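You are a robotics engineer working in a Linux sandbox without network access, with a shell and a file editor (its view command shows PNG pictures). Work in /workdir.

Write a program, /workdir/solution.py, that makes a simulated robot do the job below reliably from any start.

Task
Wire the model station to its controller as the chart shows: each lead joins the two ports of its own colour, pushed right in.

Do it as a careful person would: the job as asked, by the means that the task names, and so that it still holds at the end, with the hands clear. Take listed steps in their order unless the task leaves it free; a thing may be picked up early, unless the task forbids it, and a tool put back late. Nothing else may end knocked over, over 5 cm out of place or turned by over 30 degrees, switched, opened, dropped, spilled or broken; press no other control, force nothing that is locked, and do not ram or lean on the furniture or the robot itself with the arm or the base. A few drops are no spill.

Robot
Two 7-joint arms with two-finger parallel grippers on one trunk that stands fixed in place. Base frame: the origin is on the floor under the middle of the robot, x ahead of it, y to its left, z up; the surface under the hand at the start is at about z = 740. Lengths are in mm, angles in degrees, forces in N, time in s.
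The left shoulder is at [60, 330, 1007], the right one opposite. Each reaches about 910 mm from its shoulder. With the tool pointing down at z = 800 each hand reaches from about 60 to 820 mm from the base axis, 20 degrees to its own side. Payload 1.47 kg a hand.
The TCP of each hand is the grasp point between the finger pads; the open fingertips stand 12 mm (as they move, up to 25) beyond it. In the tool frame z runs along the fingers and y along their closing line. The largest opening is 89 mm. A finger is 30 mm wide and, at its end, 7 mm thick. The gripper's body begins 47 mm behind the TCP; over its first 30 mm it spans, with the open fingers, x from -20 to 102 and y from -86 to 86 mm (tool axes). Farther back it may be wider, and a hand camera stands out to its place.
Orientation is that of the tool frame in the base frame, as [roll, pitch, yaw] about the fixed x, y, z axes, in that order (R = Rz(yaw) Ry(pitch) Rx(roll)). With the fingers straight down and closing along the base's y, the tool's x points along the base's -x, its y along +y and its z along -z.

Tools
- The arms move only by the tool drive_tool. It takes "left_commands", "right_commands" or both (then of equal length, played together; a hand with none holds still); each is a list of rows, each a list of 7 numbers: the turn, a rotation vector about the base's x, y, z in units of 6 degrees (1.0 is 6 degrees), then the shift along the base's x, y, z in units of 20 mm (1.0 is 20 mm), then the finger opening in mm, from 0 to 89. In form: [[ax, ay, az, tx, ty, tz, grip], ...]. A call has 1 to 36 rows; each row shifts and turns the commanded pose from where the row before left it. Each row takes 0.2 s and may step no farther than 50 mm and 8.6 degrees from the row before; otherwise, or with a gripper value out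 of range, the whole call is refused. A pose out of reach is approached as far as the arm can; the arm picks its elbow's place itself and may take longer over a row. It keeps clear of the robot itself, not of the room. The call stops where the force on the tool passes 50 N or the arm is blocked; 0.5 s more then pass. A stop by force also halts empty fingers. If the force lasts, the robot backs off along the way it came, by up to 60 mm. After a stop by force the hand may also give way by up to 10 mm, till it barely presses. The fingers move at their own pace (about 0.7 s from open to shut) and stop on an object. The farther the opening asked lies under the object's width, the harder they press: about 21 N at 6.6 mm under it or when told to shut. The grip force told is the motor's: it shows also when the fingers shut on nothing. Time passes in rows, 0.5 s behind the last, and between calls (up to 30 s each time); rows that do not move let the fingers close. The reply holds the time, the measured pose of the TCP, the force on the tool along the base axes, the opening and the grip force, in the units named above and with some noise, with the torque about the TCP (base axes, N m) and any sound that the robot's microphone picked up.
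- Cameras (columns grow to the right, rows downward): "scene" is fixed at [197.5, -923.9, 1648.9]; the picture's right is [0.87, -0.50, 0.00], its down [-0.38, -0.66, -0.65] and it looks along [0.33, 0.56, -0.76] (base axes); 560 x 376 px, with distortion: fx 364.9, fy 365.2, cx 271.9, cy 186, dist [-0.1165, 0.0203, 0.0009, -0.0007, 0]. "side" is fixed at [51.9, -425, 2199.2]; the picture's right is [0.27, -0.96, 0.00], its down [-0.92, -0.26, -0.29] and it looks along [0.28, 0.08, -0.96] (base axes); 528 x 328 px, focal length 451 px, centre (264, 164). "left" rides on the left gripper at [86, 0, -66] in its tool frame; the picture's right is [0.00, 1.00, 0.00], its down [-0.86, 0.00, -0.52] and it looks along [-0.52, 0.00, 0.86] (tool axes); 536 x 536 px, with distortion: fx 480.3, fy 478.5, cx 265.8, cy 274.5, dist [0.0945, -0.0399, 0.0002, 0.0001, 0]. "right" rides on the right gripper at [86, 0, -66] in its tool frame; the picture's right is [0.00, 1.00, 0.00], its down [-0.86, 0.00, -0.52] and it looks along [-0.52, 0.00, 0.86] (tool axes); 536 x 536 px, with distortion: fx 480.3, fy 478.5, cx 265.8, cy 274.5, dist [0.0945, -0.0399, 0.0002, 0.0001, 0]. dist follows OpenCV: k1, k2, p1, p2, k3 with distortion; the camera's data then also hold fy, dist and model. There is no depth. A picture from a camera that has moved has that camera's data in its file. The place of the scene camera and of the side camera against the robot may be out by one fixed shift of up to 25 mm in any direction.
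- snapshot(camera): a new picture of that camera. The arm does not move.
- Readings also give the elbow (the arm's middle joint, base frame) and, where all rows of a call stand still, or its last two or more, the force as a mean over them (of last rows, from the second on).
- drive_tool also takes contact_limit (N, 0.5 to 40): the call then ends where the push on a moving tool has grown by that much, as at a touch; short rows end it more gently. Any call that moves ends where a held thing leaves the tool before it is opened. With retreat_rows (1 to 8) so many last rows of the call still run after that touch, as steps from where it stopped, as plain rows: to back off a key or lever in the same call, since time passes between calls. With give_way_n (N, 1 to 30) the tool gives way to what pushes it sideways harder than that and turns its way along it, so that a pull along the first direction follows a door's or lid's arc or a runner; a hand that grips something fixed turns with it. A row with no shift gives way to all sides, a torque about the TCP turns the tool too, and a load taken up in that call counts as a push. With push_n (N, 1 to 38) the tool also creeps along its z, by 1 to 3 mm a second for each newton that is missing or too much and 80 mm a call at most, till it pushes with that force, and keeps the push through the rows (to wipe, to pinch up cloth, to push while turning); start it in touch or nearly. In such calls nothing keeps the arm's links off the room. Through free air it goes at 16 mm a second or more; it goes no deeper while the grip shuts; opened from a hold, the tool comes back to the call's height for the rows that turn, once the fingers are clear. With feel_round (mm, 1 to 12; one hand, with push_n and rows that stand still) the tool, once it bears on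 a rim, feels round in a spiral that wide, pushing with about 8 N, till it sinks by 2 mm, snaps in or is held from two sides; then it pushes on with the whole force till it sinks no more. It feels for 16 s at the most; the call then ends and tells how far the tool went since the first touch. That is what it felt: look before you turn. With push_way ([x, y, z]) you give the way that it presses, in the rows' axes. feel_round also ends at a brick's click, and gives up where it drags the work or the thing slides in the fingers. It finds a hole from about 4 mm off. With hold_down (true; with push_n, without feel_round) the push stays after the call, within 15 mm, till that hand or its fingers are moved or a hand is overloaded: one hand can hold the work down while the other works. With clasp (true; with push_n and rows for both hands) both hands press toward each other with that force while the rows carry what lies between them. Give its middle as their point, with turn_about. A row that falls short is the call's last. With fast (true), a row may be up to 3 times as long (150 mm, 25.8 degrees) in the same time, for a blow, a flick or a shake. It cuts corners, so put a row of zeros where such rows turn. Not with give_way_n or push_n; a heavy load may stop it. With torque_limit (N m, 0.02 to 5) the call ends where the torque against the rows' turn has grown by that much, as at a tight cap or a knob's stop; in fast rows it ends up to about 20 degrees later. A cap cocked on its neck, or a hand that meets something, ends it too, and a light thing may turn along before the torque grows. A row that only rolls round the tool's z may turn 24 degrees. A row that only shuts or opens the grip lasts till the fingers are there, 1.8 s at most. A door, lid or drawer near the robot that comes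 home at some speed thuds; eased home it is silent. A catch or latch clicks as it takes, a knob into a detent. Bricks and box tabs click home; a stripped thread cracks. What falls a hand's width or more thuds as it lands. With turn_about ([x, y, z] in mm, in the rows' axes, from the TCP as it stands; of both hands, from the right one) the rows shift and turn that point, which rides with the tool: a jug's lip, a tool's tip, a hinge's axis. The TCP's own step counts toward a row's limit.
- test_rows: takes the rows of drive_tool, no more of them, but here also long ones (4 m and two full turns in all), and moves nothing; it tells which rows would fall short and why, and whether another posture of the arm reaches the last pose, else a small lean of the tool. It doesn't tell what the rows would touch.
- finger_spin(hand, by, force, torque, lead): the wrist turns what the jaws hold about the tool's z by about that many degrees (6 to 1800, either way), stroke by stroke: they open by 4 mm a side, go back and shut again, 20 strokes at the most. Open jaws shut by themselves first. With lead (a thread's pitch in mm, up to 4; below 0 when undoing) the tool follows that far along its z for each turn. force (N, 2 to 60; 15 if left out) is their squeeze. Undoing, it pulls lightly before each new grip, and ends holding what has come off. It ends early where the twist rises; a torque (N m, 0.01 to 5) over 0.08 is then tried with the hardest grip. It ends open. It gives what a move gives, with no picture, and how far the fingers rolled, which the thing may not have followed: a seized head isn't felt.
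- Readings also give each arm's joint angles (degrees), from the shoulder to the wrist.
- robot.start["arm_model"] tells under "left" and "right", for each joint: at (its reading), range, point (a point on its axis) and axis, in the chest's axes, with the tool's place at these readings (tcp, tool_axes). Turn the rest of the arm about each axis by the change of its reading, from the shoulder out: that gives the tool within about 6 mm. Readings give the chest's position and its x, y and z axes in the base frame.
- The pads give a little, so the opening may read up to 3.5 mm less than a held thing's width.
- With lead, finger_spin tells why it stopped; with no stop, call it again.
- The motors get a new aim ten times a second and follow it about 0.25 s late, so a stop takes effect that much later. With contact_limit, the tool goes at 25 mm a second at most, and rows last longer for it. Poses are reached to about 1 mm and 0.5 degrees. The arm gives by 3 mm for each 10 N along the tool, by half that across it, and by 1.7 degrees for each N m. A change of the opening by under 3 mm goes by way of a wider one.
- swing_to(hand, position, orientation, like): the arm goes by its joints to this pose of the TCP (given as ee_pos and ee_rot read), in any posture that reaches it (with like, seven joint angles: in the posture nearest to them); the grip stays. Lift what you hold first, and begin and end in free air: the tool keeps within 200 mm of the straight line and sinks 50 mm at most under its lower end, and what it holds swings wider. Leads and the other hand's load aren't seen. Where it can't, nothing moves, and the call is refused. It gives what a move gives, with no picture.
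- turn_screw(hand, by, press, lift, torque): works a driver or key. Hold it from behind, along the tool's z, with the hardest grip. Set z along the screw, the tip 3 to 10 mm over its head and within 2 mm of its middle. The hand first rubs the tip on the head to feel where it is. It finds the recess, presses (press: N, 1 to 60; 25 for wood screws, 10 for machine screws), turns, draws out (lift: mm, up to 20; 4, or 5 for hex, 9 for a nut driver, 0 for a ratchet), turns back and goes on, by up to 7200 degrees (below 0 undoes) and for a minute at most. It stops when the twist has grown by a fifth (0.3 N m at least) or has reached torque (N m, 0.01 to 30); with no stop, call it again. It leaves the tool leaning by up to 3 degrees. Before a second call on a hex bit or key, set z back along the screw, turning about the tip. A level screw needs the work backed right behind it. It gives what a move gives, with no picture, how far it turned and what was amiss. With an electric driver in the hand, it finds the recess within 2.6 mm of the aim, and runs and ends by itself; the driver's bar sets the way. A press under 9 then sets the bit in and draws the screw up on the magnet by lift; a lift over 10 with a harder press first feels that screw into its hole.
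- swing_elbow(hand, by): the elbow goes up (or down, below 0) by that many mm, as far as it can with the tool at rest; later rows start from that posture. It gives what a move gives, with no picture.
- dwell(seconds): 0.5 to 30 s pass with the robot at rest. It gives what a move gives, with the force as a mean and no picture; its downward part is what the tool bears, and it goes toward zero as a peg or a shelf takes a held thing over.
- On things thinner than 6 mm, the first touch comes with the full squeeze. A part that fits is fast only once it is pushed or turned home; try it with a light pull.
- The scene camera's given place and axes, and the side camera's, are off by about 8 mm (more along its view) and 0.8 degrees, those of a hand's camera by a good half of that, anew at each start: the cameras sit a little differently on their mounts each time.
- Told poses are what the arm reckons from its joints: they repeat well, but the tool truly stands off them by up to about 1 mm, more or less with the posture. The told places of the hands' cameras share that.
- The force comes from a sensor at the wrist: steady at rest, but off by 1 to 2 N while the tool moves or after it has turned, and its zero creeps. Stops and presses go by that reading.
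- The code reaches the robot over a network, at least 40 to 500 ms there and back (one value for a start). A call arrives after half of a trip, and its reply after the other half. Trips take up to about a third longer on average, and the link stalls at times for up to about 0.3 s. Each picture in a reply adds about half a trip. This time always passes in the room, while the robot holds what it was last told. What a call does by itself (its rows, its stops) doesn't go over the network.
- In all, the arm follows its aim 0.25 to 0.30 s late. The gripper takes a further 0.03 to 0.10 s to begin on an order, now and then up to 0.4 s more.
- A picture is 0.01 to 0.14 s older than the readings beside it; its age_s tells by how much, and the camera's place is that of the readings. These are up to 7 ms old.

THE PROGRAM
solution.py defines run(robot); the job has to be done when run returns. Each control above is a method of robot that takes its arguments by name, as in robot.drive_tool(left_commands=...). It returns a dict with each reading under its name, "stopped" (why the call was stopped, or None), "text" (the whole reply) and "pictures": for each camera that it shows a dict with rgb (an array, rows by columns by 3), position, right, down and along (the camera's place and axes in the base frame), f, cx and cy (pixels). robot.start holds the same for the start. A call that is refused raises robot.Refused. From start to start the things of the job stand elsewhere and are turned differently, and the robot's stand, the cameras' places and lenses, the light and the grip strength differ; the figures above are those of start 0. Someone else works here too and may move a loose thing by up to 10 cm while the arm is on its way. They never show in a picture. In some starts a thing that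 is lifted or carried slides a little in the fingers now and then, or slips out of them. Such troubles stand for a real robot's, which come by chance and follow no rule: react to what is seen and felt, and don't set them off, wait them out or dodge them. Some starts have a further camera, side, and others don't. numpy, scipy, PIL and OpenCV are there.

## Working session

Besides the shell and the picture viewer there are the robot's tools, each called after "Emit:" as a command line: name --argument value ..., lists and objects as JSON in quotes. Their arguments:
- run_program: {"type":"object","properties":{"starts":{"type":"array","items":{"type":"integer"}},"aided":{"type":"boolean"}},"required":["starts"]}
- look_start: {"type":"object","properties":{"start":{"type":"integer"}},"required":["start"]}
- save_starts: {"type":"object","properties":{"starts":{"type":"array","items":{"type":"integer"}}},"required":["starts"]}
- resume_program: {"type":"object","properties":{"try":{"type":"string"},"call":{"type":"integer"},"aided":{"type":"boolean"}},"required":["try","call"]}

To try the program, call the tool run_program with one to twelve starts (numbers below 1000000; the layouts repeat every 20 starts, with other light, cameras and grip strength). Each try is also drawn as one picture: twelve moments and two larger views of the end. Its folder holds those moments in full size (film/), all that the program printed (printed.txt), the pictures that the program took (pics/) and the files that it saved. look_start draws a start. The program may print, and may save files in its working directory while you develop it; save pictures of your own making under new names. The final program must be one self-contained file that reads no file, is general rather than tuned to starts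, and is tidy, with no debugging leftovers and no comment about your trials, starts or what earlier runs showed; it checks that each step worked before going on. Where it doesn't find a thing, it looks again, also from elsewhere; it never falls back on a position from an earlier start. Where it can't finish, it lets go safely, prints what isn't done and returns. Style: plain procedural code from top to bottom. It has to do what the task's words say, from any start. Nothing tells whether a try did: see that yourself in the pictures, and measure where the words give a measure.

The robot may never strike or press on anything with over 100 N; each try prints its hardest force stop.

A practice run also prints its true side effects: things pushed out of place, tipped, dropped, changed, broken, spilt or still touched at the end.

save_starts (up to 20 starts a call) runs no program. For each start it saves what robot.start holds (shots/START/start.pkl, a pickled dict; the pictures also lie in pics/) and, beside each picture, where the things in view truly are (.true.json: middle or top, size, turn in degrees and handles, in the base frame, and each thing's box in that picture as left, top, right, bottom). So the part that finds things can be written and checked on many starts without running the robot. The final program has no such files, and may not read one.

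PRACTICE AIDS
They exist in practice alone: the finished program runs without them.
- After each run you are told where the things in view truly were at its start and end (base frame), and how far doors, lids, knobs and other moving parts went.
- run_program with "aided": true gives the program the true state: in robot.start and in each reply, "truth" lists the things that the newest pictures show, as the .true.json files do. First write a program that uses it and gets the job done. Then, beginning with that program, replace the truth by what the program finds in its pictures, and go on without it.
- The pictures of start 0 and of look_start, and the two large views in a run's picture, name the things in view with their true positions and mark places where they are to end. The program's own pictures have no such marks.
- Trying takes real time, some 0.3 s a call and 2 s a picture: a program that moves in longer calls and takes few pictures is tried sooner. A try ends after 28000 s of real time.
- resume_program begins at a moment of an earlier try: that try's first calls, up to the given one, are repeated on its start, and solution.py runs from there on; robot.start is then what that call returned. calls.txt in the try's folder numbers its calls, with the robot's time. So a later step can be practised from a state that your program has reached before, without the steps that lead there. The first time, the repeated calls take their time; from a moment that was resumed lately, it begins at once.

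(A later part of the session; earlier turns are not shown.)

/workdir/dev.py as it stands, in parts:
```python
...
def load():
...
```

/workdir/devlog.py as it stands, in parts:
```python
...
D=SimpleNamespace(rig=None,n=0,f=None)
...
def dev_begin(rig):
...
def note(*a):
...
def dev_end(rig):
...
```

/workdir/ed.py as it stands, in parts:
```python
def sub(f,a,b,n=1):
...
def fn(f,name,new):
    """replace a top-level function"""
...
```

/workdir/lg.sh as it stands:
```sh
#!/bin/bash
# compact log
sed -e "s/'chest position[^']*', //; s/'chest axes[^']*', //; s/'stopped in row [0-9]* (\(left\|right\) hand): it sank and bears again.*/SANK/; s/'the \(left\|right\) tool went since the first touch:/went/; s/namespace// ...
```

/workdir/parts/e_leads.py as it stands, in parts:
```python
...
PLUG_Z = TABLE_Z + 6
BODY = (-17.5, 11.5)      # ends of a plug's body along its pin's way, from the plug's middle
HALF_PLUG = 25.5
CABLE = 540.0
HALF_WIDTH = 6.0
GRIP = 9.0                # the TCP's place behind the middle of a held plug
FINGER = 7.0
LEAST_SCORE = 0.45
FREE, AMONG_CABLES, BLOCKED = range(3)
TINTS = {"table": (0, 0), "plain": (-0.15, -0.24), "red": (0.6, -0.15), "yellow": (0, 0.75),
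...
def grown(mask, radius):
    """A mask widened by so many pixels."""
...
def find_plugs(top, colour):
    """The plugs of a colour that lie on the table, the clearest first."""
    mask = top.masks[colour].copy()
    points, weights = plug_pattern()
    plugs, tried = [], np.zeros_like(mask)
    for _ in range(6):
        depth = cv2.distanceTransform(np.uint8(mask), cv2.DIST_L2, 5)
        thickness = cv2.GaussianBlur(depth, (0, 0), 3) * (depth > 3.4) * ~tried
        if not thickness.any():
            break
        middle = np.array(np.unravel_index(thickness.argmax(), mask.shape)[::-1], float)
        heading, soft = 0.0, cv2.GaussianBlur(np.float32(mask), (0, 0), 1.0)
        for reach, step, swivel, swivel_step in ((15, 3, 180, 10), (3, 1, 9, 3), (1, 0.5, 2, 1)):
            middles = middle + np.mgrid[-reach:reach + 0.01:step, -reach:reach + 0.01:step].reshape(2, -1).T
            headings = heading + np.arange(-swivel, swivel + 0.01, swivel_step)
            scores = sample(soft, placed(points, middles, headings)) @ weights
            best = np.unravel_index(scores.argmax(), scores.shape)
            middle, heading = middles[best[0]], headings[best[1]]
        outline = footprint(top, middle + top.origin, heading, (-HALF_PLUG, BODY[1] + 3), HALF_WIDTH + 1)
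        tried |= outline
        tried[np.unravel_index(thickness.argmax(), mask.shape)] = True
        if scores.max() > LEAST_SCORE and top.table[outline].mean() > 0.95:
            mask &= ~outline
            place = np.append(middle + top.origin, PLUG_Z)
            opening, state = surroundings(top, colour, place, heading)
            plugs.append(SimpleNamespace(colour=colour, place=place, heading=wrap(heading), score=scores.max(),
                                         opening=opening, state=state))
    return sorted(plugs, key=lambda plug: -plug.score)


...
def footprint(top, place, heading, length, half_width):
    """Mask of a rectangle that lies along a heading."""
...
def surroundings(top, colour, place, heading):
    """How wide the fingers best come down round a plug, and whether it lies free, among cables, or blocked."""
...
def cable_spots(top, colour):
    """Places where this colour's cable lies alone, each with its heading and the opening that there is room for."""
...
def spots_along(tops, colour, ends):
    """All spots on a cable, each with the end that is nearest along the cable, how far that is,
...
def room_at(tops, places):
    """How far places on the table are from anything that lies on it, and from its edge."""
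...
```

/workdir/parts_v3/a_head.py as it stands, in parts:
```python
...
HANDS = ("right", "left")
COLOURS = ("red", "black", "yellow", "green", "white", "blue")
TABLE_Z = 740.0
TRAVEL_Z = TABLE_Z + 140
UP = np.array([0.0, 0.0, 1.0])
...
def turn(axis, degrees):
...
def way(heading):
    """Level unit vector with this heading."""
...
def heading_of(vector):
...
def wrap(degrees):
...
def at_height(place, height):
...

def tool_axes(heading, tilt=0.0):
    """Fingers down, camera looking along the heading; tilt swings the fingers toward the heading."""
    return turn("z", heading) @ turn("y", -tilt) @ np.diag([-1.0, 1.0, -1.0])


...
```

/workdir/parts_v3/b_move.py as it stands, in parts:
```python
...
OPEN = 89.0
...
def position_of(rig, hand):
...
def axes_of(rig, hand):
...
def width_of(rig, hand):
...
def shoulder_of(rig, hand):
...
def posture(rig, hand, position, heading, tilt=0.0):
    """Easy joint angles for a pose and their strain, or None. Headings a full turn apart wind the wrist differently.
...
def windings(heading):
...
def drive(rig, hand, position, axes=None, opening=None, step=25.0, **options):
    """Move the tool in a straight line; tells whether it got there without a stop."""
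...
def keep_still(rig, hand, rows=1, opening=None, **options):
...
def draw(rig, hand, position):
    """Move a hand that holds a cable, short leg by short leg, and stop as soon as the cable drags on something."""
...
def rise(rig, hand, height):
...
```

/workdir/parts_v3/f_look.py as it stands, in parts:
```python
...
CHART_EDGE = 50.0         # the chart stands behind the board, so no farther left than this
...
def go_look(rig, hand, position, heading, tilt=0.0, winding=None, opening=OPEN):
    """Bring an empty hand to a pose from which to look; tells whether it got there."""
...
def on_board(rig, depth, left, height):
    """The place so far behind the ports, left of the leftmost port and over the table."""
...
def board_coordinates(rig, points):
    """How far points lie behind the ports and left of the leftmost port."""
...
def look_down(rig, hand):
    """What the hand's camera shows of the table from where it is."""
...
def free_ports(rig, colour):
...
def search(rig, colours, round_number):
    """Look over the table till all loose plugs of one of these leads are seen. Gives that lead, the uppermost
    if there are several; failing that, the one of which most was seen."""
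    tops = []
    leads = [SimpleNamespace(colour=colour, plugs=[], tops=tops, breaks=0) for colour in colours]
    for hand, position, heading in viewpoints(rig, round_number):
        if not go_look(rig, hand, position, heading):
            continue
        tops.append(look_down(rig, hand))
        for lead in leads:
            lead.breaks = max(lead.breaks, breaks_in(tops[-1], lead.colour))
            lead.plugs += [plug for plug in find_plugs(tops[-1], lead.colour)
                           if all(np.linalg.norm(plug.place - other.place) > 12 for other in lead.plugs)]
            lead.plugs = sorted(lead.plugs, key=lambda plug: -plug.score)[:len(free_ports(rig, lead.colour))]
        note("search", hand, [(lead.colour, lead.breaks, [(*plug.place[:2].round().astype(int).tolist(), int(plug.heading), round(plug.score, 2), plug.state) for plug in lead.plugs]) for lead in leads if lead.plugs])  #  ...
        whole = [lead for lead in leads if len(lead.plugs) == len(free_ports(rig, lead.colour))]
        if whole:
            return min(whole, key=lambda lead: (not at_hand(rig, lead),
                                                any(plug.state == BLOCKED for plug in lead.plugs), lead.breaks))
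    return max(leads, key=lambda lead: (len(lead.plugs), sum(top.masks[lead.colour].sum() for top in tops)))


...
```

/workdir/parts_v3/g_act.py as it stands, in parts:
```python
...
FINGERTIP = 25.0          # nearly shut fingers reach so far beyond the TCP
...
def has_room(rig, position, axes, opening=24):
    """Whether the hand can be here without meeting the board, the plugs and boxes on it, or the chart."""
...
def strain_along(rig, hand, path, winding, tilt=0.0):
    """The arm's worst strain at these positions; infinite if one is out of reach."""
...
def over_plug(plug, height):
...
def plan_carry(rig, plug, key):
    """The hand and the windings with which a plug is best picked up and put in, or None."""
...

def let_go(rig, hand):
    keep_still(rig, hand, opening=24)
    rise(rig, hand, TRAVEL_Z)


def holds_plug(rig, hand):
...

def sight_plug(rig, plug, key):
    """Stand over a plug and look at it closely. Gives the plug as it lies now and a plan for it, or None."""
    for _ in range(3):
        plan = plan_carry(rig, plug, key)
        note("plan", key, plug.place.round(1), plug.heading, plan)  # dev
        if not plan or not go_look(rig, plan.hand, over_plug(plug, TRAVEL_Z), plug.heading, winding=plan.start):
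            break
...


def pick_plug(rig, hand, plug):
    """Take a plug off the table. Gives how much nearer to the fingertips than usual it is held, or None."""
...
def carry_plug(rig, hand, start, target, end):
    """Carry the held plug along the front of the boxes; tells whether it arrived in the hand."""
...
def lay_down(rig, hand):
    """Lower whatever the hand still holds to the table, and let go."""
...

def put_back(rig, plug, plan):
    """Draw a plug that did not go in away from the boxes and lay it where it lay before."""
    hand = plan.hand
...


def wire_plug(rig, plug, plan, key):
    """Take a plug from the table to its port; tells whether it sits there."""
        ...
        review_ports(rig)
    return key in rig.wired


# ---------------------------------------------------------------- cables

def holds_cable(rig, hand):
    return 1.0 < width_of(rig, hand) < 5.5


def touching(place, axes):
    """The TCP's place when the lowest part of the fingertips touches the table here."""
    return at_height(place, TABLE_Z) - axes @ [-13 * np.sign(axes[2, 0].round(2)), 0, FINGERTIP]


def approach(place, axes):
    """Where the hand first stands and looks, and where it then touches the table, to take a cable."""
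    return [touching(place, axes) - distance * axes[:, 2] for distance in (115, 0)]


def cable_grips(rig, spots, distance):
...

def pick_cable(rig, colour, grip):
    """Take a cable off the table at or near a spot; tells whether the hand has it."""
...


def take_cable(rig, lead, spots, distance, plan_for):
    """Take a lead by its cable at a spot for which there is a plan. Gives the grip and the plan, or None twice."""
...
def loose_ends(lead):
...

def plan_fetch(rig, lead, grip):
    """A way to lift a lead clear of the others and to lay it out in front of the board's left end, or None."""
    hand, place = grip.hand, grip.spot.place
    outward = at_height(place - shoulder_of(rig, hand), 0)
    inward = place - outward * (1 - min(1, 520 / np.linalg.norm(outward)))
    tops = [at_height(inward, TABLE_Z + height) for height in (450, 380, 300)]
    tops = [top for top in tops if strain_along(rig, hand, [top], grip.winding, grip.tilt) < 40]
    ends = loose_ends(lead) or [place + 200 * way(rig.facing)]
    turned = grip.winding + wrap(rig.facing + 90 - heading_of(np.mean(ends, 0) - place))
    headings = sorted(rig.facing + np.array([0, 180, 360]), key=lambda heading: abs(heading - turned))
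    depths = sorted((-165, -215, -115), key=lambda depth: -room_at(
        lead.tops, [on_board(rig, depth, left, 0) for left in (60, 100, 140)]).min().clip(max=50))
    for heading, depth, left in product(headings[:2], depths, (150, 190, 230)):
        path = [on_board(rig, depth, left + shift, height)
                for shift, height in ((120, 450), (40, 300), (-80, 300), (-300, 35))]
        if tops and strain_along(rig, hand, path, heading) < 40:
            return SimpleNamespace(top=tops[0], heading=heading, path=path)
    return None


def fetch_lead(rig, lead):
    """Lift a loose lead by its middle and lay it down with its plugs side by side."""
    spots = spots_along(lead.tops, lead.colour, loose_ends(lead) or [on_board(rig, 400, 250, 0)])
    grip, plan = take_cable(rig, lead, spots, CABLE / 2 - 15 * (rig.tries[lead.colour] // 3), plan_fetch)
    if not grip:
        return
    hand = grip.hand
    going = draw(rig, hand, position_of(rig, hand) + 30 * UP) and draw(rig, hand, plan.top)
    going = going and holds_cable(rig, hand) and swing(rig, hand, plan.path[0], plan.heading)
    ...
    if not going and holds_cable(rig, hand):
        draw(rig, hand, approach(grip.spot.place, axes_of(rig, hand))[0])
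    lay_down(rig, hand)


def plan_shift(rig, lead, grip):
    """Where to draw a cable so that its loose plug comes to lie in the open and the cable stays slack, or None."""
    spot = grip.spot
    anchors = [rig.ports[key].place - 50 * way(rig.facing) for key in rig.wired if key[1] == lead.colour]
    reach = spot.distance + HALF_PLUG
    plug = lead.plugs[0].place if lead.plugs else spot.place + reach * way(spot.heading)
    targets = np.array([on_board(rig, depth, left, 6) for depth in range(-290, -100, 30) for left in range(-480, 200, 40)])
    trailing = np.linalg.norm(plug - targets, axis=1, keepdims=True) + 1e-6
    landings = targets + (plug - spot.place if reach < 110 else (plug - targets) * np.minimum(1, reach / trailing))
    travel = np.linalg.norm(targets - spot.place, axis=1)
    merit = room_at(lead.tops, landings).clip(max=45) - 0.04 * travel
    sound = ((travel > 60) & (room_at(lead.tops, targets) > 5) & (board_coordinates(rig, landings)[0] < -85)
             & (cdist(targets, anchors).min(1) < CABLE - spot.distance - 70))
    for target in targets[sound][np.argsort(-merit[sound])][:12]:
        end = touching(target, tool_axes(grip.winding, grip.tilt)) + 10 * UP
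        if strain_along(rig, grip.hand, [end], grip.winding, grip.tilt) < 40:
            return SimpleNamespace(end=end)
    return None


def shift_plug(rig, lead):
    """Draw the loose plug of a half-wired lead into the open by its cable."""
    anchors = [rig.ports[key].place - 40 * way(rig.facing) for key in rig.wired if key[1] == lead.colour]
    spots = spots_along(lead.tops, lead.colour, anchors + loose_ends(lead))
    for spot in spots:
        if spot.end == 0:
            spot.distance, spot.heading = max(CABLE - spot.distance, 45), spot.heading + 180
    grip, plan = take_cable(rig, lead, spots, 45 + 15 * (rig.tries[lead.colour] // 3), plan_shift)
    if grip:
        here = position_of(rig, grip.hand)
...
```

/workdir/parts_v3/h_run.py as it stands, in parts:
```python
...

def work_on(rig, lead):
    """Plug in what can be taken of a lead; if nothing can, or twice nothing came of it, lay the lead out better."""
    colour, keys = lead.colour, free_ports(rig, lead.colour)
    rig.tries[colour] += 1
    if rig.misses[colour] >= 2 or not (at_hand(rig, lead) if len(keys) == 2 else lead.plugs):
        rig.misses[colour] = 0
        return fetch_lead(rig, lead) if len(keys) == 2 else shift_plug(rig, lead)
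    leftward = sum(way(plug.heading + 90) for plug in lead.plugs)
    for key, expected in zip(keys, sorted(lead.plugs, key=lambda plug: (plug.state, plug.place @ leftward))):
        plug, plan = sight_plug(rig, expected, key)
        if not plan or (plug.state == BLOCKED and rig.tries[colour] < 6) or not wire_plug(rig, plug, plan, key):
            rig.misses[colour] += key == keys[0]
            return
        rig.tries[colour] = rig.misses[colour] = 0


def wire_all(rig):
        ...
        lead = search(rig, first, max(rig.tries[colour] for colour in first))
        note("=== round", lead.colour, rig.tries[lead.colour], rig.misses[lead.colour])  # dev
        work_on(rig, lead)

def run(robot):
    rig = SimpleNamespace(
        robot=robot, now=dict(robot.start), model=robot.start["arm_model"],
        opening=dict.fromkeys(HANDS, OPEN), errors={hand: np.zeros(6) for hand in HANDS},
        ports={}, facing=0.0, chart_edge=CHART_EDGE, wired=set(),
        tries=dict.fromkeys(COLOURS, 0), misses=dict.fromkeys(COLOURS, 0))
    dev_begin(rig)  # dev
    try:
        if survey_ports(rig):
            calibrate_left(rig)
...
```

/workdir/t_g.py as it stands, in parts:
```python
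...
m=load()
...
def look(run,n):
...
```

View /workdir/v/m.png

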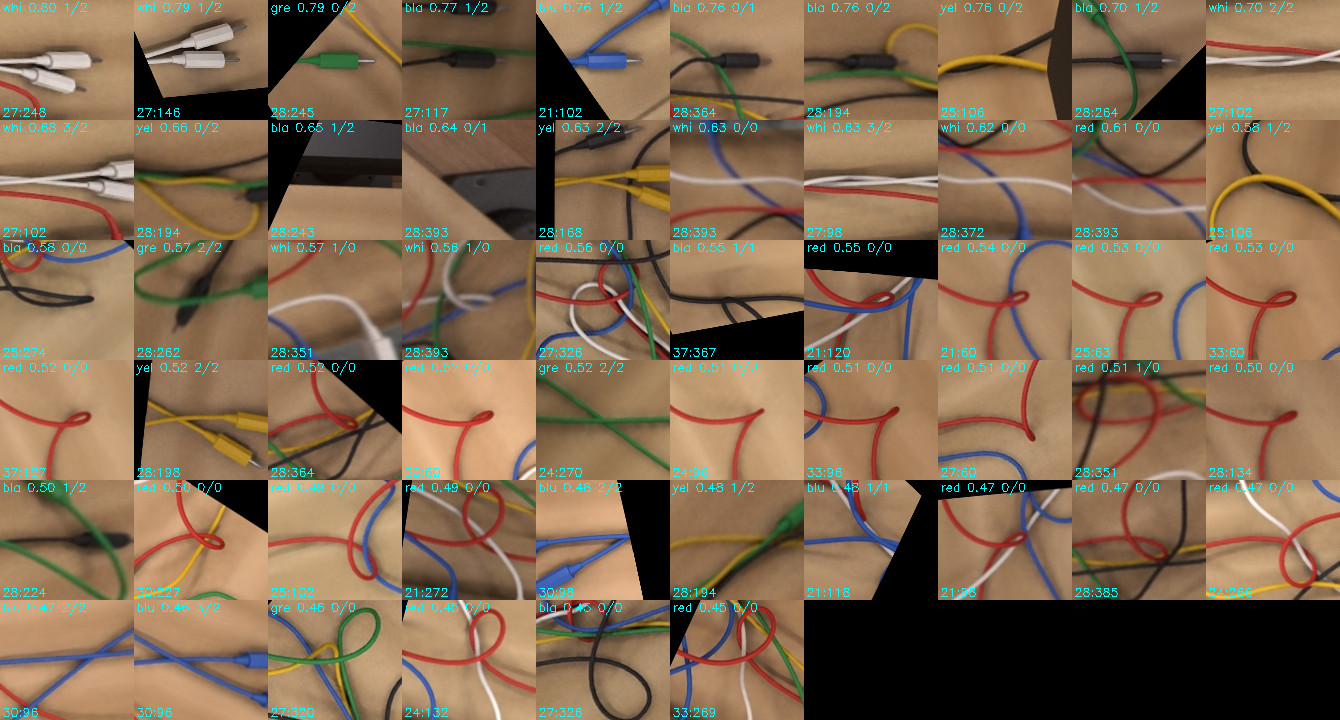

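```bash
cd /workdir && python3 - <<'EOF'
from ed import *
sub('e_leads.py','LEAST_SCORE = 0.45\n','')
sub('e_leads.py','scores.max() > LEAST_SCORE','scores.max() > 0.69')
fn('a_head.py','tool_axes','''
def tool_axes(heading, tilt=0.0, roll=0.0):
    """Fingers down, camera looking along the heading; tilt swings the fingers toward the heading, roll across it."""
    return turn("z", heading) @ turn("x", roll) @ turn("y", -tilt) @ np.diag([-1.0, 1.0, -1.0])
''')
sub('e_leads.py','''            place = np.append(middle + top.origin, PLUG_Z)
            opening, state = surroundings(top, colour, place, heading)
            plugs.append(SimpleNamespace(colour=colour, place=place, heading=wrap(heading), score=scores.max(),
                                         opening=opening, state=state))
''','''            plugs.append(describe_plug(top, colour, np.append(middle + top.origin, PLUG_Z), heading, scores.max()))
''')
fn('e_leads.py','surroundings','''
def describe_plug(top, colour, place, heading, score):
    """A plug with how it lies (free, among cables or blocked), how wide the fingers best come down round it,
    and whether the table is clear ahead of it."""
    foreign = np.any([top.masks[other] for other in COLOURS if other != colour], 0)
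    others = (foreign | top.masks[colour]) & ~footprint(top, place, heading, (-60, 30), HALF_WIDTH + 3)
    in_way = {opening: others & footprint(top, place, heading, (-GRIP - 16, -GRIP + 16), opening / 2 + FINGER + 1)
              for opening in (30, 24, 20)}
    thick = grown(~grown(~others, 4.5), 5.5)
    opening = min(in_way, key=lambda width: (in_way[width] * (1 + 9 * thick)).sum() // 12)
    covered = (foreign & footprint(top, place, heading, (BODY[0], BODY[1] - 3), 3)).sum() > 10
    state = AMONG_CABLES if in_way[opening].sum() >= 12 else FREE
    if covered or (in_way[opening] & thick).sum() > 12 or score < 0.78:
        state = BLOCKED
    clear_ahead = (others & footprint(top, place, heading, (HALF_PLUG + 4, 62), 18)).sum() < 40
    return SimpleNamespace(colour=colour, place=place, heading=wrap(heading), score=score,
                           opening=opening, state=state, clear_ahead=clear_ahead)
''')
# search
sub('f_look.py','''        if whole:
            return min(whole, key=lambda lead: (not at_hand(rig, lead),
                                                any(plug.state == BLOCKED for plug in lead.plugs), lead.breaks))
    return max(''','''        if whole and round_number % 4 < 3:
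            break
    if whole:
        return min(whole, key=lambda lead: (not at_hand(rig, lead),
                                            any(plug.state == BLOCKED for plug in lead.plugs), lead.breaks))
    return max(''')
sub('f_look.py','''    tops = []
    leads =''','''    tops, whole = [], []
    leads =''')
sub('f_look.py','''    """Look over the table till all loose plugs of one of these leads are seen. Gives that lead, the uppermost
    if there are several; failing that, the one of which most was seen."""''','''    """Look over the table till all loose plugs of one of these leads are seen; in each fourth round, over all of it.
    Gives that lead, the uppermost if there are several; failing that, the one of which most was seen."""''')
fn('f_look.py','at_hand','''
def in_front(rig, plug):
    depth, left = board_coordinates(rig, plug.place)
    return depth < -20 and left < 320


def at_hand(rig, lead):
    """Whether all loose plugs of a lead lie in front of the ports and not far from them."""
    return sum(in_front(rig, plug) for plug in lead.plugs) == len(free_ports(rig, lead.colour))
''')
# plugs
fn('g_act.py','let_go','''
def let_go(rig, hand):
    keep_still(rig, hand, opening=np.clip(width_of(rig, hand) + 12, 24, OPEN))
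    rise(rig, hand, TRAVEL_Z)
''')
fn('g_act.py','sight_plug','''
def look_closely(rig, hand, winding, plug):
    """Stand over a plug and give it as it lies now, or None."""
    if not go_look(rig, hand, over_plug(plug, TRAVEL_Z), winding, winding=winding):
        return None
    seen = find_plugs(look_down(rig, hand), plug.colour)
    note("close", [(other.place[:2].round(1).tolist(), other.heading, round(other.score, 2), other.state, other.opening, int(other.clear_ahead)) for other in seen])  # dev
    return min(seen, key=lambda other: np.linalg.norm(other.place - plug.place), default=None)


def sight_plug(rig, plug, key):
    """Look at a plug till it lies where it is expected. Gives it and a plan for it, or None twice."""
    for _ in range(3):
        plan = plan_carry(rig, plug, key)
        note("plan", key, plug.place.round(1), plug.heading, plan)  # dev
        expected, plug = plug, plan and look_closely(rig, plan.hand, plan.start, plug)
        if not plug:
            break
        if np.linalg.norm(plug.place - expected.place) < 25 and abs(wrap(plug.heading - expected.heading)) < 10:
            plan.start += wrap(plug.heading - plan.start)
            return plug, plan
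    return None, None
''')
fn('g_act.py','put_back','''
def put_back(rig, lead, plug, plan):
    """Draw a plug that did not go in away from the boxes and lay it in the open, near where it lay before."""
    hand = plan.hand
    clear = position_of(rig, hand) - 30 * way(rig.facing)
    if not (holds_plug(rig, hand) and drive(rig, hand, clear, step=5, contact_limit=13)):
        return let_go(rig, hand)
    rise(rig, hand, TRAVEL_Z)
    if carry_plug(rig, hand, plan.end, over_plug(plug, TRAVEL_Z), plan.start):
        spot = SimpleNamespace(place=plug.place, heading=plug.heading, distance=0)
        target = plan_shift(rig, lead, SimpleNamespace(spot=spot, hand=hand, winding=plan.start, tilt=0.0))
        if target:
            draw(rig, hand, target.end)
    lay_down(rig, hand)
''')
sub('g_act.py','def wire_plug(rig, plug, plan, key):','def wire_plug(rig, lead, plug, plan, key):')
sub('g_act.py','put_back(rig, plug, plan)\n','put_back(rig, lead, plug, plan)\n')
sub('g_act.py','''    return key in rig.wired

''','''    return key in rig.wired


def wire_lead(rig, lead):
    """Plug in those plugs of a lead that lie ready, with less care the more tries it took; tells whether one went in."""
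    colour, keys = lead.colour, free_ports(rig, lead.colour)
    leftward = sum(way(plug.heading + 90) for plug in lead.plugs)
    plugs = [plug for plug in lead.plugs if in_front(rig, plug) or len(keys) == 1]
    plugs.sort(key=lambda plug: (not plan_carry(rig, plug, keys[0]), plug.state, plug.place @ leftward))
    for key, expected in zip(keys, plugs):
        plug, plan = sight_plug(rig, expected, key)
        if not plan or rig.tries[colour] < (6 if plug.state == BLOCKED else 3 if plug.score < 0.85 else 0):
            break
        if not wire_plug(rig, lead, plug, plan, key):
            break
        rig.tries[colour] = 0
    return keys[0] in rig.wired

''')
# cables
fn('g_act.py','pick_cable','''
def pinch(rig, hand, entry, bottom, axes, opening):
    """Feel for the table with the fingertips at entry, slide them on to bottom just over it and shut them."""
    if drive(rig, hand, entry - (16 if board_coordinates(rig, entry)[1] > 30 else 50) * axes[:, 2], axes, opening):
        drive(rig, hand, entry - 4.5 * UP, axes, step=3, contact_limit=4)
    note("touch", position_of(rig, hand) - entry, opening)  # dev
    if position_of(rig, hand)[2] < entry[2] + 5.5:
        drive(rig, hand, position_of(rig, hand) + 0.7 * UP)
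        if np.linalg.norm(bottom - entry) > 1:
            drive(rig, hand, position_of(rig, hand) + bottom - entry + 0.8 * UP, step=5, contact_limit=6)
        keep_still(rig, hand, opening=0)
        note("pinched", width_of(rig, hand), position_of(rig, hand) - bottom)  # dev


def pick_cable(rig, colour, grip):
    """Take a cable off the table at or near a spot; tells whether the hand has it."""
    hand, place = grip.hand, grip.spot.place
    stand = approach(place, tool_axes(grip.winding, grip.tilt))[0]
    aside = stand + 50 * UP + 50 * way(rig.facing + 135)
    aside = aside if posture(rig, hand, aside, grip.winding, grip.tilt) else stand
    if not (go_look(rig, hand, aside, grip.winding, grip.tilt, grip.winding, 24) and drive(rig, hand, stand)):
        return False
    spots = [spot for spot in cable_spots(look_down(rig, hand), colour)
             if np.linalg.norm(spot.place - place) < 40 and abs(wrap(2 * (spot.heading - grip.winding))) < 50]
    for spot in sorted(spots, key=lambda spot: np.linalg.norm(spot.place - place) - spot.opening):
        axes = tool_axes(grip.winding + wrap(2 * (spot.heading - grip.winding)) / 2, grip.tilt)
        bottom = touching(spot.place, axes)
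        if has_room(rig, bottom, axes, 14):
            pinch(rig, hand, bottom, bottom, axes, spot.opening)
            if holds_cable(rig, hand):
                return True
            let_go(rig, hand)
            break
    return False
''')
fn('g_act.py','plan_fetch','''
def plan_fetch(rig, lead, grip):
    """A way to lift a lead clear of the others and to lay it out in front of the board's left end, or None."""
    hand, place = grip.hand, grip.spot.place
    outward = at_height(place - shoulder_of(rig, hand), 0)
    hanging = max(grip.spot.distance, CABLE - grip.spot.distance) + 2 * HALF_PLUG
    tops = [at_height(place - outward * max(0, 1 - reach / np.linalg.norm(outward)), TABLE_Z + height)
            for height, reach in product((min(hanging + 130, 580), 520, 450, 380, 300), (520, 420, 320))]
    top = next((top for top in tops if strain_along(rig, hand, [top], grip.winding, grip.tilt) < 40), None)
    if top is None:
        return None
    ends = loose_ends(lead) or [place + 200 * way(rig.facing)]
    turned = grip.winding + wrap(rig.facing + 90 - heading_of(np.mean(ends, 0) - place))
    headings = sorted(rig.facing + np.array([0, 180, 360]), key=lambda heading: abs(heading - turned))
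    depths = sorted((-165, -215, -115), key=lambda depth: -room_at(
        lead.tops, [on_board(rig, depth, left, 0) for left in (60, 100, 140)]).min().clip(max=50))
    for high, heading, depth, left in product((top[2] - TABLE_Z, 450), headings[:2], depths, (150, 190, 230)):
        path = [on_board(rig, depth, left + shift, height)
                for shift, height in ((120, max(high, 450)), (40, 300), (-80, 300), (-300, 35))]
        if strain_along(rig, hand, path, heading) < 40:
            return SimpleNamespace(top=top, heading=heading, path=path)
    return None
''')
sub('g_act.py','''    """Lift a loose lead by its middle and lay it down with its plugs side by side."""''','''    """Lift a loose lead by its middle and lay it down with its plugs side by side; tells whether it was taken."""''')
sub('g_act.py','''    if not grip:
        return
    hand = grip.hand
    going''','''    if not grip:
        return False
    hand = grip.hand
    going''')
sub('g_act.py','''axes_of(rig, hand))[0])
    lay_down(rig, hand)
''','''axes_of(rig, hand))[0])
    lay_down(rig, hand)
    return True
''')
fn('g_act.py','plan_shift','''
def plan_shift(rig, lead, grip):
    """Where to draw a lead so that its nearest loose plug comes to lie in the open and the cable stays slack, or None."""
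    spot, axes = grip.spot, tool_axes(grip.winding, grip.tilt)
    reach = spot.distance + HALF_PLUG
    plug = min([plug.place for plug in lead.plugs], key=lambda place: np.linalg.norm(place - spot.place),
               default=spot.place + reach * way(spot.heading))
    targets = np.array([on_board(rig, depth, left, 6)
                        for depth, left in product(range(-290, -100, 20), range(-480, 280, 30))])
    trailing = np.linalg.norm(plug - targets, axis=1, keepdims=True) + 1e-6
    landings = targets + (plug - spot.place if reach < 110 else (plug - targets) * np.minimum(1, reach / trailing))
    travel = np.linalg.norm(targets - spot.place, axis=1)
    merit = room_at(lead.tops, landings).clip(max=60) - 0.1 * travel
    sound = (travel > 60) & (room_at(lead.tops, targets) > 5) & (board_coordinates(rig, landings)[0] < -85)
    for anchor in anchors_of(rig, lead):
        sound &= np.linalg.norm(targets - anchor, axis=1) < CABLE - spot.distance - 70
    for target in targets[sound][np.argsort(-merit[sound])][:20]:
        path = [touching(place, axes) + 50 * UP for place in np.linspace(spot.place, target, 8)]
        if (all(has_room(rig, position, axes) for position in path[2:])
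                and strain_along(rig, grip.hand, [path[-1], path[-1] - 50 * UP], grip.winding, grip.tilt) < 40):
            return SimpleNamespace(end=path[-1])
    return None


def shift_held(rig, hand, plan):
    going = draw(rig, hand, position_of(rig, hand) - 50 * axes_of(rig, hand)[:, 2]) and draw(rig, hand, plan.end)
    note("shifted", going, width_of(rig, hand), plan.end)  # dev
    lay_down(rig, hand)
''')
sub('g_act.py','''def plan_fetch(''','''def anchors_of(rig, lead):
    """Where a lead's cable leaves those of its plugs that are in."""
    return [rig.ports[key].place - 40 * way(rig.facing) for key in rig.wired if key[1] == lead.colour]


def plan_fetch(''')
fn('g_act.py','shift_plug','''
def shift_by_cable(rig, lead):
    """Draw the loose plug of a half-wired lead into the open by its cable; tells whether the cable was taken."""
    spots = spots_along(lead.tops, lead.colour, anchors_of(rig, lead) + loose_ends(lead))
    spots = [spot for spot in spots if spot.distance < CABLE + 50]
    for spot in spots:
        if spot.end == 0:
            spot.distance, spot.heading = max(CABLE - spot.distance, 45), spot.heading + 180
    grip, plan = take_cable(rig, lead, spots, 45 + 15 * (rig.tries[lead.colour] // 3), plan_shift)
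    if grip:
        shift_held(rig, grip.hand, plan)
    return bool(grip)


def plug_grip(rig, plug):
    """A way to take hold of a plug that lies awkwardly, or None. The hand leans where it has to clear the boxes.
    Where they can, the fingers come down ahead of a crowded plug and slide back, pushing away what lies beside it."""
    run_ins = (54, 0) if plug.clear_ahead and plug.state != FREE else (0,)
    for run_in, roll, heading, hand in product(run_ins, (0, 12, -12), (plug.heading, plug.heading + 180), HANDS):
        axes = tool_axes(heading, 0, roll)
        bottom = over_plug(plug, PLUG_Z) - (FINGERTIP - HALF_WIDTH + 0.3 * abs(roll)) * axes[:, 2]
        entry = bottom + run_in * way(plug.heading)
        stand = entry - 115 * axes[:, 2]
        if all(has_room(rig, position, axes, 20) for position in (bottom, entry, stand)):
            for winding in windings(heading):
                if strain_along(rig, hand, [bottom, stand], winding) < 40:
                    return SimpleNamespace(spot=SimpleNamespace(place=plug.place, heading=plug.heading, distance=0),
                                           hand=hand, winding=winding, tilt=0.0, axes=axes, stand=stand, entry=entry,
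                                           bottom=bottom, opening=20 if run_in or roll else plug.opening)
    return None


def shift_by_plug(rig, lead):
    """Take a loose plug, any way round, and lay it in the open; tells whether one was taken."""
    for expected in sorted(lead.plugs, key=lambda plug: (in_front(rig, plug), -plug.state, not plug.clear_ahead)):
        grip = plug_grip(rig, expected)
        plug = grip and look_closely(rig, grip.hand, grip.winding, expected)
        grip = plug and plug_grip(rig, plug)
        plan = grip and plan_shift(rig, lead, grip)
        note("by plug", expected.place, grip and (grip.hand, grip.winding, grip.bottom, grip.entry, grip.opening), plan)  # dev
        if plan and go_look(rig, grip.hand, grip.stand, grip.winding, winding=grip.winding, opening=grip.opening):
            pinch(rig, grip.hand, grip.entry, grip.bottom, grip.axes, grip.opening)
            if 1 < width_of(rig, grip.hand) < grip.opening - 2:
                shift_held(rig, grip.hand, plan)
                return True
            let_go(rig, grip.hand)
    return False
''')
fn('h_run.py','work_on','''
def work_on(rig, lead):
    """Take the first step that can be taken with a lead; at every third try the steps come in another order."""
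    rig.tries[lead.colour] += 1
    loose, change = len(free_ports(rig, lead.colour)) == 2, rig.tries[lead.colour] % 3 == 0
    by_cable = fetch_lead if loose else shift_by_cable
    if loose and not at_hand(rig, lead):
        steps = (wire_lead, shift_by_plug, by_cable) if change else (by_cable, wire_lead, shift_by_plug)
    else:
        steps = (wire_lead, by_cable, shift_by_plug) if change else (wire_lead, shift_by_plug, by_cable)
    for step in steps:
        if step(rig, lead):
            return
''')
sub('h_run.py',', rig.misses[lead.colour])',')')
sub('h_run.py','''        ports={}, facing=0.0, chart_edge=CHART_EDGE, wired=set(),
        tries=dict.fromkeys(COLOURS, 0), misses=dict.fromkeys(COLOURS, 0))''','''        ports={}, facing=0.0, chart_edge=CHART_EDGE, wired=set(), tries=dict.fromkeys(COLOURS, 0))''')
EOF
cat > t_h.py <<'EOF'
from t_g import *
import sys,os
def lead_of(run,ns,colour):
    tops=[];plugs=[]
    for n in ns:
        rig,top=look(run,n); tops.append(top)
        plugs+=[p for p in m.find_plugs(top,colour) if all(np.linalg.norm(p.place-o.place)>12 for o in plugs)]
    plugs=sorted(plugs,key=lambda p:-p.score)[:len(m.free_ports(rig,colour))]
    return rig,m.SimpleNamespace(colour=colour,plugs=plugs,tops=tops,breaks=0)
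if __name__=='__main__':
  m.pick_cable=lambda rig,colour,grip: False
  m.note=lambda *a:print('   ',a[0],a[1],a[2].hand,a[2].spot.place.round(),int(a[2].spot.distance),a[2].spot.opening,int(a[2].winding),a[2].tilt,{k:np.round(v).tolist() if k!='path' else np.round(v[0]).tolist() for k,v in vars(a[3]).items()})
  for run,ns,c in (('runs/009_start27',[98],'white'),('runs/009_start27',[314],'white'),('runs/009_start28',[342],'black'),('runs/009_start28',[138],'green'),('runs/009_start28',[262],'black')):
    rig,lead=lead_of(run,ns,c); print(run,ns,len(m.free_ports(rig,c)),len(lead.plugs)); t=time.process_time()
    for p in lead.plugs:
        g=m.plug_grip(rig,p); print('  plug',p.place,p.heading,round(p.score,2),p.state,p.clear_ahead,g and (g.hand,g.winding,g.entry,g.bottom,g.axes[:,2],m.plan_shift(rig,lead,g)))
    (m.fetch_lead if len(m.free_ports(rig,c))==2 else m.shift_by_cable)(rig,lead); print('  time',time.process_time()-t)
EOF
OPENBLAS_NUM_THREADS=1 python3 t_h.py | cut -c1-250 | sed 's/array//g; s/np.float64//g'
```

```text
runs/009_start27 [98] 2 2
  plug [453. -96. 746.] 88.0 0.9 2 True ('right', 88.0, ([454.57, -51.03, 765.  ]), ([ 452.69, -104.99,  765.  ]), ([ 0.,  0., -1.]), namespace(end=([389.02, -53.65, 815.  ])))
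  plug [ 469. -107.  746.] 73.0 0.82 2 True None
    take white right [ 426. -307.  746.] 180 14 77 0.0 {'top': [426.0, -307.0, 1281.0], 'heading': 180.0, 'path': [352.0, 126.0, 1190.0]}
    take white left [ 443. -252.  746.] 122 24 91 -0.0 {'top': [236.0, 63.0, 1320.0], 'heading': 180.0, 'path': [352.0, 126.0, 1320.0]}
  time 0.286250895
runs/009_start27 [314] 2 2
  plug [ 469.  -106.5  746. ] 74.0 0.86 2 True None
  plug [453.  -94.5 746. ] 88.0 0.81 2 True ('right', 88.0, ([454.57, -49.53, 765.  ]), ([ 452.69, -103.49,  765.  ]), ([ 0.,  0., -1.]), namespace(end=([389.28, -83.65, 815.  ])))
  time 0.06166382699999984
runs/009_start28 [342] 1 1
  plug [ 369.  -340.5  746. ] 71.0 0.72 2 True ('right', 71.0, ([ 383.65, -297.95,  765.  ]), ([ 366.07, -349.01,  765.  ]), ([ 0.,  0., -1.]), namespace(end=([ 301.75, -307.94,  815.  ])))
    take black right [ 392. -446.  746.] 92 24 151 -0.0 {'end': [259.0, -189.0, 815.0]}
  time 0.6614856009999999
runs/009_start28 [138] 2 2
  plug [836. 104. 746.] 5.0 0.91 0 True None
  plug [839.5  64.5 746. ] 6.0 0.89 0 True None
    take green left [684.  96. 746.] 126 14 1 0.0 {'top': [360.0, 218.0, 1320.0], 'heading': 181.0, 'path': [337.0, 93.0, 1320.0]}
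    take green left [768.  55. 746.] 46 24 6 20.0 {'top': [545.0, 142.0, 1320.0], 'heading': 1.0, 'path': [337.0, 93.0, 1320.0]}
    take green left [768.  99. 746.] 42 24 3 20.0 {'top': [554.0, 169.0, 1320.0], 'heading': 181.0, 'path': [337.0, 93.0, 1320.0]}
    take green left [803. 101. 746.] 7 24 4 20.0 {'top': [557.0, 177.0, 1320.0], 'heading': 181.0, 'path': [337.0, 93.0, 1320.0]}
  time 2.920746994
runs/009_start28 [262] 2 1
  plug [ 365.5 -106.   746. ] 90.0 0.9 1 False ('right', 90.0, ([ 365.5, -115. ,  765. ]), ([ 365.5, -115. ,  765. ]), ([ 0.,  0., -1.]), namespace(end=([296.58, -98.  , 815.  ])))
    take black right [ 404. -298.  746.] 195 24 359 0.0 {'top': [404.0, -298.0, 1266.0], 'heading': 181.0, 'path': [288.0, 52.0, 1266.0]}
    take black right [ 416. -209.  746.] 145 24 302 0.0 {'top': [416.0, -209.0, 1316.0], 'heading': 181.0, 'path': [288.0, 52.0, 1190.0]}
    take black left [ 367. -223.  746.] 91 24 88 -0.0 {'top': [215.0, 50.0, 1320.0], 'heading': 1.0, 'path': [287.0, 92.0, 1320.0]}
  time 1.292657276
```

```bash
cd /workdir && python3 - <<'EOF'
from ed import *
sub('g_act.py','''        if all(has_room(rig, position, axes, 20) for position in (bottom, entry, stand)):''','''        if all(has_room(rig, position, axes, 10) for position in (bottom, entry, stand)):''')
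sub('g_act.py','''def wire_plug(rig, lead, plug, plan, key):
    """Take a plug from the table to its port; tells whether it sits there."""
    hand = plan.hand
    raised = pick_plug(rig, hand, plug)
    if raised is None:
        return False
    offset, start = None, plan.start
''','''def wire_plug(rig, lead, plug, plan, key, raised):
    """Take the held plug to its port; tells whether it sits there."""
    hand, offset, start = plan.hand, None, plan.start
''')
fn('g_act.py','wire_lead','''
def wire_lead(rig, lead):
    """Plug in those plugs of a lead that lie ready, taking poorer ones in later tries; tells whether one was taken."""
    colour, keys, taken = lead.colour, free_ports(rig, lead.colour), False
    leftward = sum(way(plug.heading + 90) for plug in lead.plugs)
    plugs = [plug for plug in lead.plugs if in_front(rig, plug) or len(keys) == 1]
    plugs.sort(key=lambda plug: (not plan_carry(rig, plug, keys[0]), plug.state, plug.place @ leftward))
    for key, expected in zip(keys, plugs):
        plug, plan = sight_plug(rig, expected, key)
        if not plan or rig.tries[colour] < (6 if plug.state == BLOCKED else 3 if plug.score < 0.85 else 0):
            break
        raised = pick_plug(rig, plan.hand, plug)
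        taken = taken or raised is not None
        if raised is None or not wire_plug(rig, lead, plug, plan, key, raised):
            break
        rig.tries[colour] = 0
    return taken
''')
sub('h_run.py','''    dev_begin(rig)  # dev
''','''    dev_begin(rig)  # dev
    if dev_resume(rig, globals()): return  # dev
''')
sub('h_run.py','model=robot.start["arm_model"]','model=robot.start.get("arm_model")')
EOF
cat >> devlog.py <<'EOF'

def dev_resume(rig,g):
    """practice only: /workdir/dev_cfg.py may set DROPS, or RESUME=(run,n) and a function body(rig,m)"""
    cfg={}; exec(open('/workdir/dev_cfg.py').read(),cfg); D.drops=set(cfg.get('DROPS',()))
    if not cfg.get('RESUME'): return False
    run,n=cfg['RESUME']; hand,pic,st=pickle.load(open('/workdir/runs/%s/s%03d.pkl'%(run,n),'rb'))
    now={**st.pop('now'),**rig.now}; vars(rig).update(st); rig.now=now; D.calls=n
    rig.tries=dict.fromkeys(rig.tries,0)
    cfg['body'](rig,SimpleNamespace(**g)); dev_end(rig); print(sorted(rig.wired)); return True
EOF
cat > dev_cfg.py <<'EOF'
RESUME=('009_start27',98)
def body(rig,m):
    for i in range(8):
        if not m.free_ports(rig,'white'): break
        lead=m.search(rig,['white'],rig.tries['white']); m.note('=== round',lead.colour,rig.tries[lead.colour]); m.work_on(rig,lead)
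EOF
python3 build.py; sed -n '96,100p' runs/009_start27/calls.txt | cut -c1-150; sed -n '340,344p' runs/009_start28/calls.txt | cut -c1-150; grep -c REFUSED runs/009_start2[78]/log.txt
```

```text
96 166.4 s drive_tool
97 168.6 s swing_to
98 168.7 s snapshot
99 170.3 s swing_to
100 170.4 s snapshot
340 631.2 s drive_tool
341 632.6 s swing_to
342 632.7 s snapshot
343 634.8 s swing_to
344 636.0 s drive_tool
runs/009_start27/log.txt:0
runs/009_start28/log.txt:1
```

Emit:
resume_program --try "009_start27" --call 98

```text
start 27: the program ran to its end; ended at 361 s after 119 calls; force stops 0; side effects: none; picture: runs/010_start27/film.png
truly, at the start (base frame, mm): yellow lead middle [726.0, -16.0, 742.0]; yellow plug middle [845.0, 76.0, 746.0], turned 115.0 degrees; yellow plug middle [862.0, 40.0, 746.0], turned 115.0 degrees; red lead middle [296.0, -197.0, 744.0]; red plug middle [236.0, -59.0, 746.0], turned -165.0 degrees; red plug middle [274.0, -48.0, 746.0], turned -165.0 degrees; blue lead middle [327.0, -188.0, 743.0]; blue plug middle [310.0, -38.0, 746.0], turned 178.0 degrees; blue plug middle [350.0, -39.0, 746.0], turned 178.0 degrees; white lead middle [380.0, -123.0, 743.0]; white plug middle [434.0, 18.0, 746.0], turned 150.0 degrees; white plug middle [469.0, -1.0, 746.0], turned 150.0 degrees; black lead middle [592.0, 175.0, 742.0]; black plug middle [735.0, 223.0, 746.0], turned 96.0 degrees; black plug middle [739.0, 184.0, 746.0], turned 96.0 degrees; green lead middle [688.0, 153.0, 743.0]
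truly, at the end (base frame, mm): yellow lead middle [726.0, -16.0, 742.0]; yellow plug middle [845.0, 76.0, 746.0], turned 115.0 degrees; yellow plug middle [862.0, 40.0, 746.0], turned 115.0 degrees; red lead middle [439.0, -331.0, 757.0]; red plug middle [513.0, -508.0, 781.0], turned -88.0 degrees; red plug middle [509.0, -142.0, 781.0], turned 88.0 degrees; blue lead middle [423.0, -456.0, 751.0]; blue plug middle [514.0, -646.0, 781.0], turned 90.0 degrees; blue plug middle [512.0, -372.0, 781.0], turned 90.0 degrees; white lead middle [452.0, -261.0, 753.0]; white plug middle [511.0, -326.0, 781.0], turned 91.0 degrees; white plug middle [464.0, -86.0, 746.0], turned -23.0 degrees; black lead middle [592.0, 175.0, 742.0]; black plug middle [735.0, 223.0, 746.0], turned 96.0 degrees; black plug middle [739.0, 184.0, 746.0], turned 96.0 degrees; green lead middle [688.0, 153.0, 743.0]
[('controller', 'blue'), ('controller', 'red'), ('controller', 'white'), ('station', 'blue'), ('station', 'red')]
```

```bash
cd /workdir && ./lg.sh runs/010_start27 230 | sed 's/array//g' | grep -v -E "ready|pull|port offset|>>" | head -60; ls runs/010_start27 | grep '^s.*png' | tr '\n' ' '
```

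```text
100|170 search right [('white', 1, [(470, -106, 73, 0.86, 2), (453, -95, 88, 0.8, 2)])]
100|170 === round white 0
100|170 plan ('controller', 'white') [453. -95. 746.] 88.0 (hand='right', start=88.0, end=0.49290924128081315)
102|173 close [([468.0, -105.0], 73.0, 0.84, 2, 20, 1), ([452.0, -93.5], 88.0, 0.78, 2, 20, 1)]
102|173 by plug [ 469.5 -106.   746. ] None None
104|174 close [([468.0, -104.5], 74.0, 0.83, 2, 20, 1), ([452.0, -93.0], 88.0, 0.79, 2, 20, 1)]
104|174 by plug [453. -95. 746.] ('right', 88.0, ([ 451.7, -102. ,  765. ]), ([453.6, -48. , 765. ]), 20) (end=([389. , -53.6, 815. ]))
108|181 touch [-0.5  0.5  0.6] 20
111|186 pinched 12.4 [-1.3  0.6  1.8]
114|193 shifted True 12.4 [389.  -53.6 815. ]
120|201 search right [('white', 1, [(460, -111, 45, 0.9, 0), (393, -58, 101, 0.89, 0)])]
120|201 === round white 1
120|201 plan ('controller', 'white') [393.  -57.5 746. ] 101.0 (hand='right', start=101.0, end=0.49290924128081315)
122|204 close [([393.0, -56.0], 102.0, 0.88, 0, 30, 1)]
124|207 down [0.7 0.2 0. ] 30 0
125|208 shut 12.4 [ 0.1 -0.2  0. ]
132|223 feel 16 short -1.1 [25.1  0.4 -0.3] -1.0 True  [7.1, 0.0, 1.4]  it sank and bears again, or is held fro
136|228 plan ('station', 'white') [ 460. -111.  746.] 45.0 None
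139|232 search right [('white', 2, [(465, -88, 69, 0.89, 0)])]
139|232 === round white 0
139|232 plan ('station', 'white') [465.  -88.5 746. ] 69.0 None
141|234 close [([464.0, -86.0], 69.0, 0.87, 0, 30, 1)]
141|234 by plug [465.  -88.5 746. ] ('right', 69.0, ([460.8, -94.4, 765. ]), ([460.8, -94.4, 765. ]), 30) (end=([389.3, -83.6, 815. ]))
145|240 touch [0.6 0.1 7.8] 30
150|246 search right [('white', 1, [(465, -88, 68, 0.89, 0)])]
150|246 === round white 1
150|246 plan ('station', 'white') [465. -88. 746.] 68.0 None
152|249 close [([464.0, -86.0], 68.0, 0.86, 0, 30, 1)]
152|249 by plug [465. -88. 746.] ('right', 68.0, ([460.6, -94.3, 765. ]), ([460.6, -94.3, 765. ]), 30) (end=([389.3, -83.6, 815. ]))
156|255 touch [ 0.2 -0.4  7. ] 30
161|261 search right [('white', 2, [(466, -89, 68, 0.89, 0)])]
161|261 === round white 2
161|261 plan ('station', 'white') [465.5 -89.  746. ] 68.0 None
163|265 close [([464.0, -86.0], 69.0, 0.87, 0, 30, 1)]
163|265 by plug [465.5 -89.  746. ] ('right', 69.0, ([460.8, -94.4, 765. ]), ([460.8, -94.4, 765. ]), 30) (end=([389.3, -83.6, 815. ]))
167|271 touch [0.4 0.  7.8] 30
172|277 search right [('white', 1, [(466, -88, 68, 0.89, 0)])]
176|284 search left [('white', 1, [(466, -88, 68, 0.89, 0)])]
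179|290 search right [('white', 1, [(466, -88, 68, 0.89, 0)])]
181|293 search right [('white', 4, [(466, -88, 68, 0.89, 0)])]
184|302 search left [('white', 4, [(466, -88, 68, 0.89, 0)])]
187|315 search right [('white', 4, [(466, -88, 68, 0.89, 0)])]
187|315 === round white 3
187|315 plan ('station', 'white') [465.5 -88.  746. ] 68.0 None
189|322 close [([464.0, -85.5], 69.0, 0.87, 0, 30, 1)]
189|322 by plug [465.5 -88.  746. ] ('right', 69.0, ([460.8, -93.9, 765. ]), ([460.8, -93.9, 765. ]), 30) (end=([389.3, -83.6, 815. ]))
193|328 touch [-0.1  0.9  7. ] 30
198|333 search right [('white', 1, [(465, -88, 69, 0.89, 0)])]
198|333 === round white 4
198|333 plan ('station', 'white') [465. -88. 746.] 69.0 None
200|336 close [([464.5, -86.0], 68.0, 0.87, 0, 30, 1)]
200|336 by plug [465. -88. 746.] ('right', 68.0, ([461.1, -94.3, 765. ]), ([461.1, -94.3, 765. ]), 30) (end=([389.3, -83.6, 815. ]))
204|342 touch [ 0.4 -0.2  7.5] 30
209|348 search right [('white', 1, [(464, -90, 69, 0.89, 0)])]
209|348 === round white 5
209|348 plan ('station', 'white') [464.5 -90.  746. ] 69.0 None
211|352 close [([464.0, -86.0], 69.0, 0.87, 0, 30, 1)]
211|352 by plug [464.5 -90.  746. ] ('right', 69.0, ([460.8, -94.4, 765. ]), ([460.8, -94.4, 765. ]), 30) (end=([389.3, -83.6, 815. ]))
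215|358 touch [0.1 0.3 7.8] 30
217|361 END 5 {'red': 0, 'black': 0, 'yellow': 0, 'green': 0, 'white': 6, 'blue': 0}
s100.png s102.png s104.png s120.png s122.png s129.png s139.png s141.png s150.png s152.png s161.png s163.png s172.png s176.png s179.png s181.png s184.png s187.png s189.png s198.png s200.png s209.png s211.png 
```

```bash
cd /workdir && R=runs/010_start27; python3 mont.py 3 0.9 $R/s120.png $R/s141.png $R/s150.png
```

```text
(no output)
```

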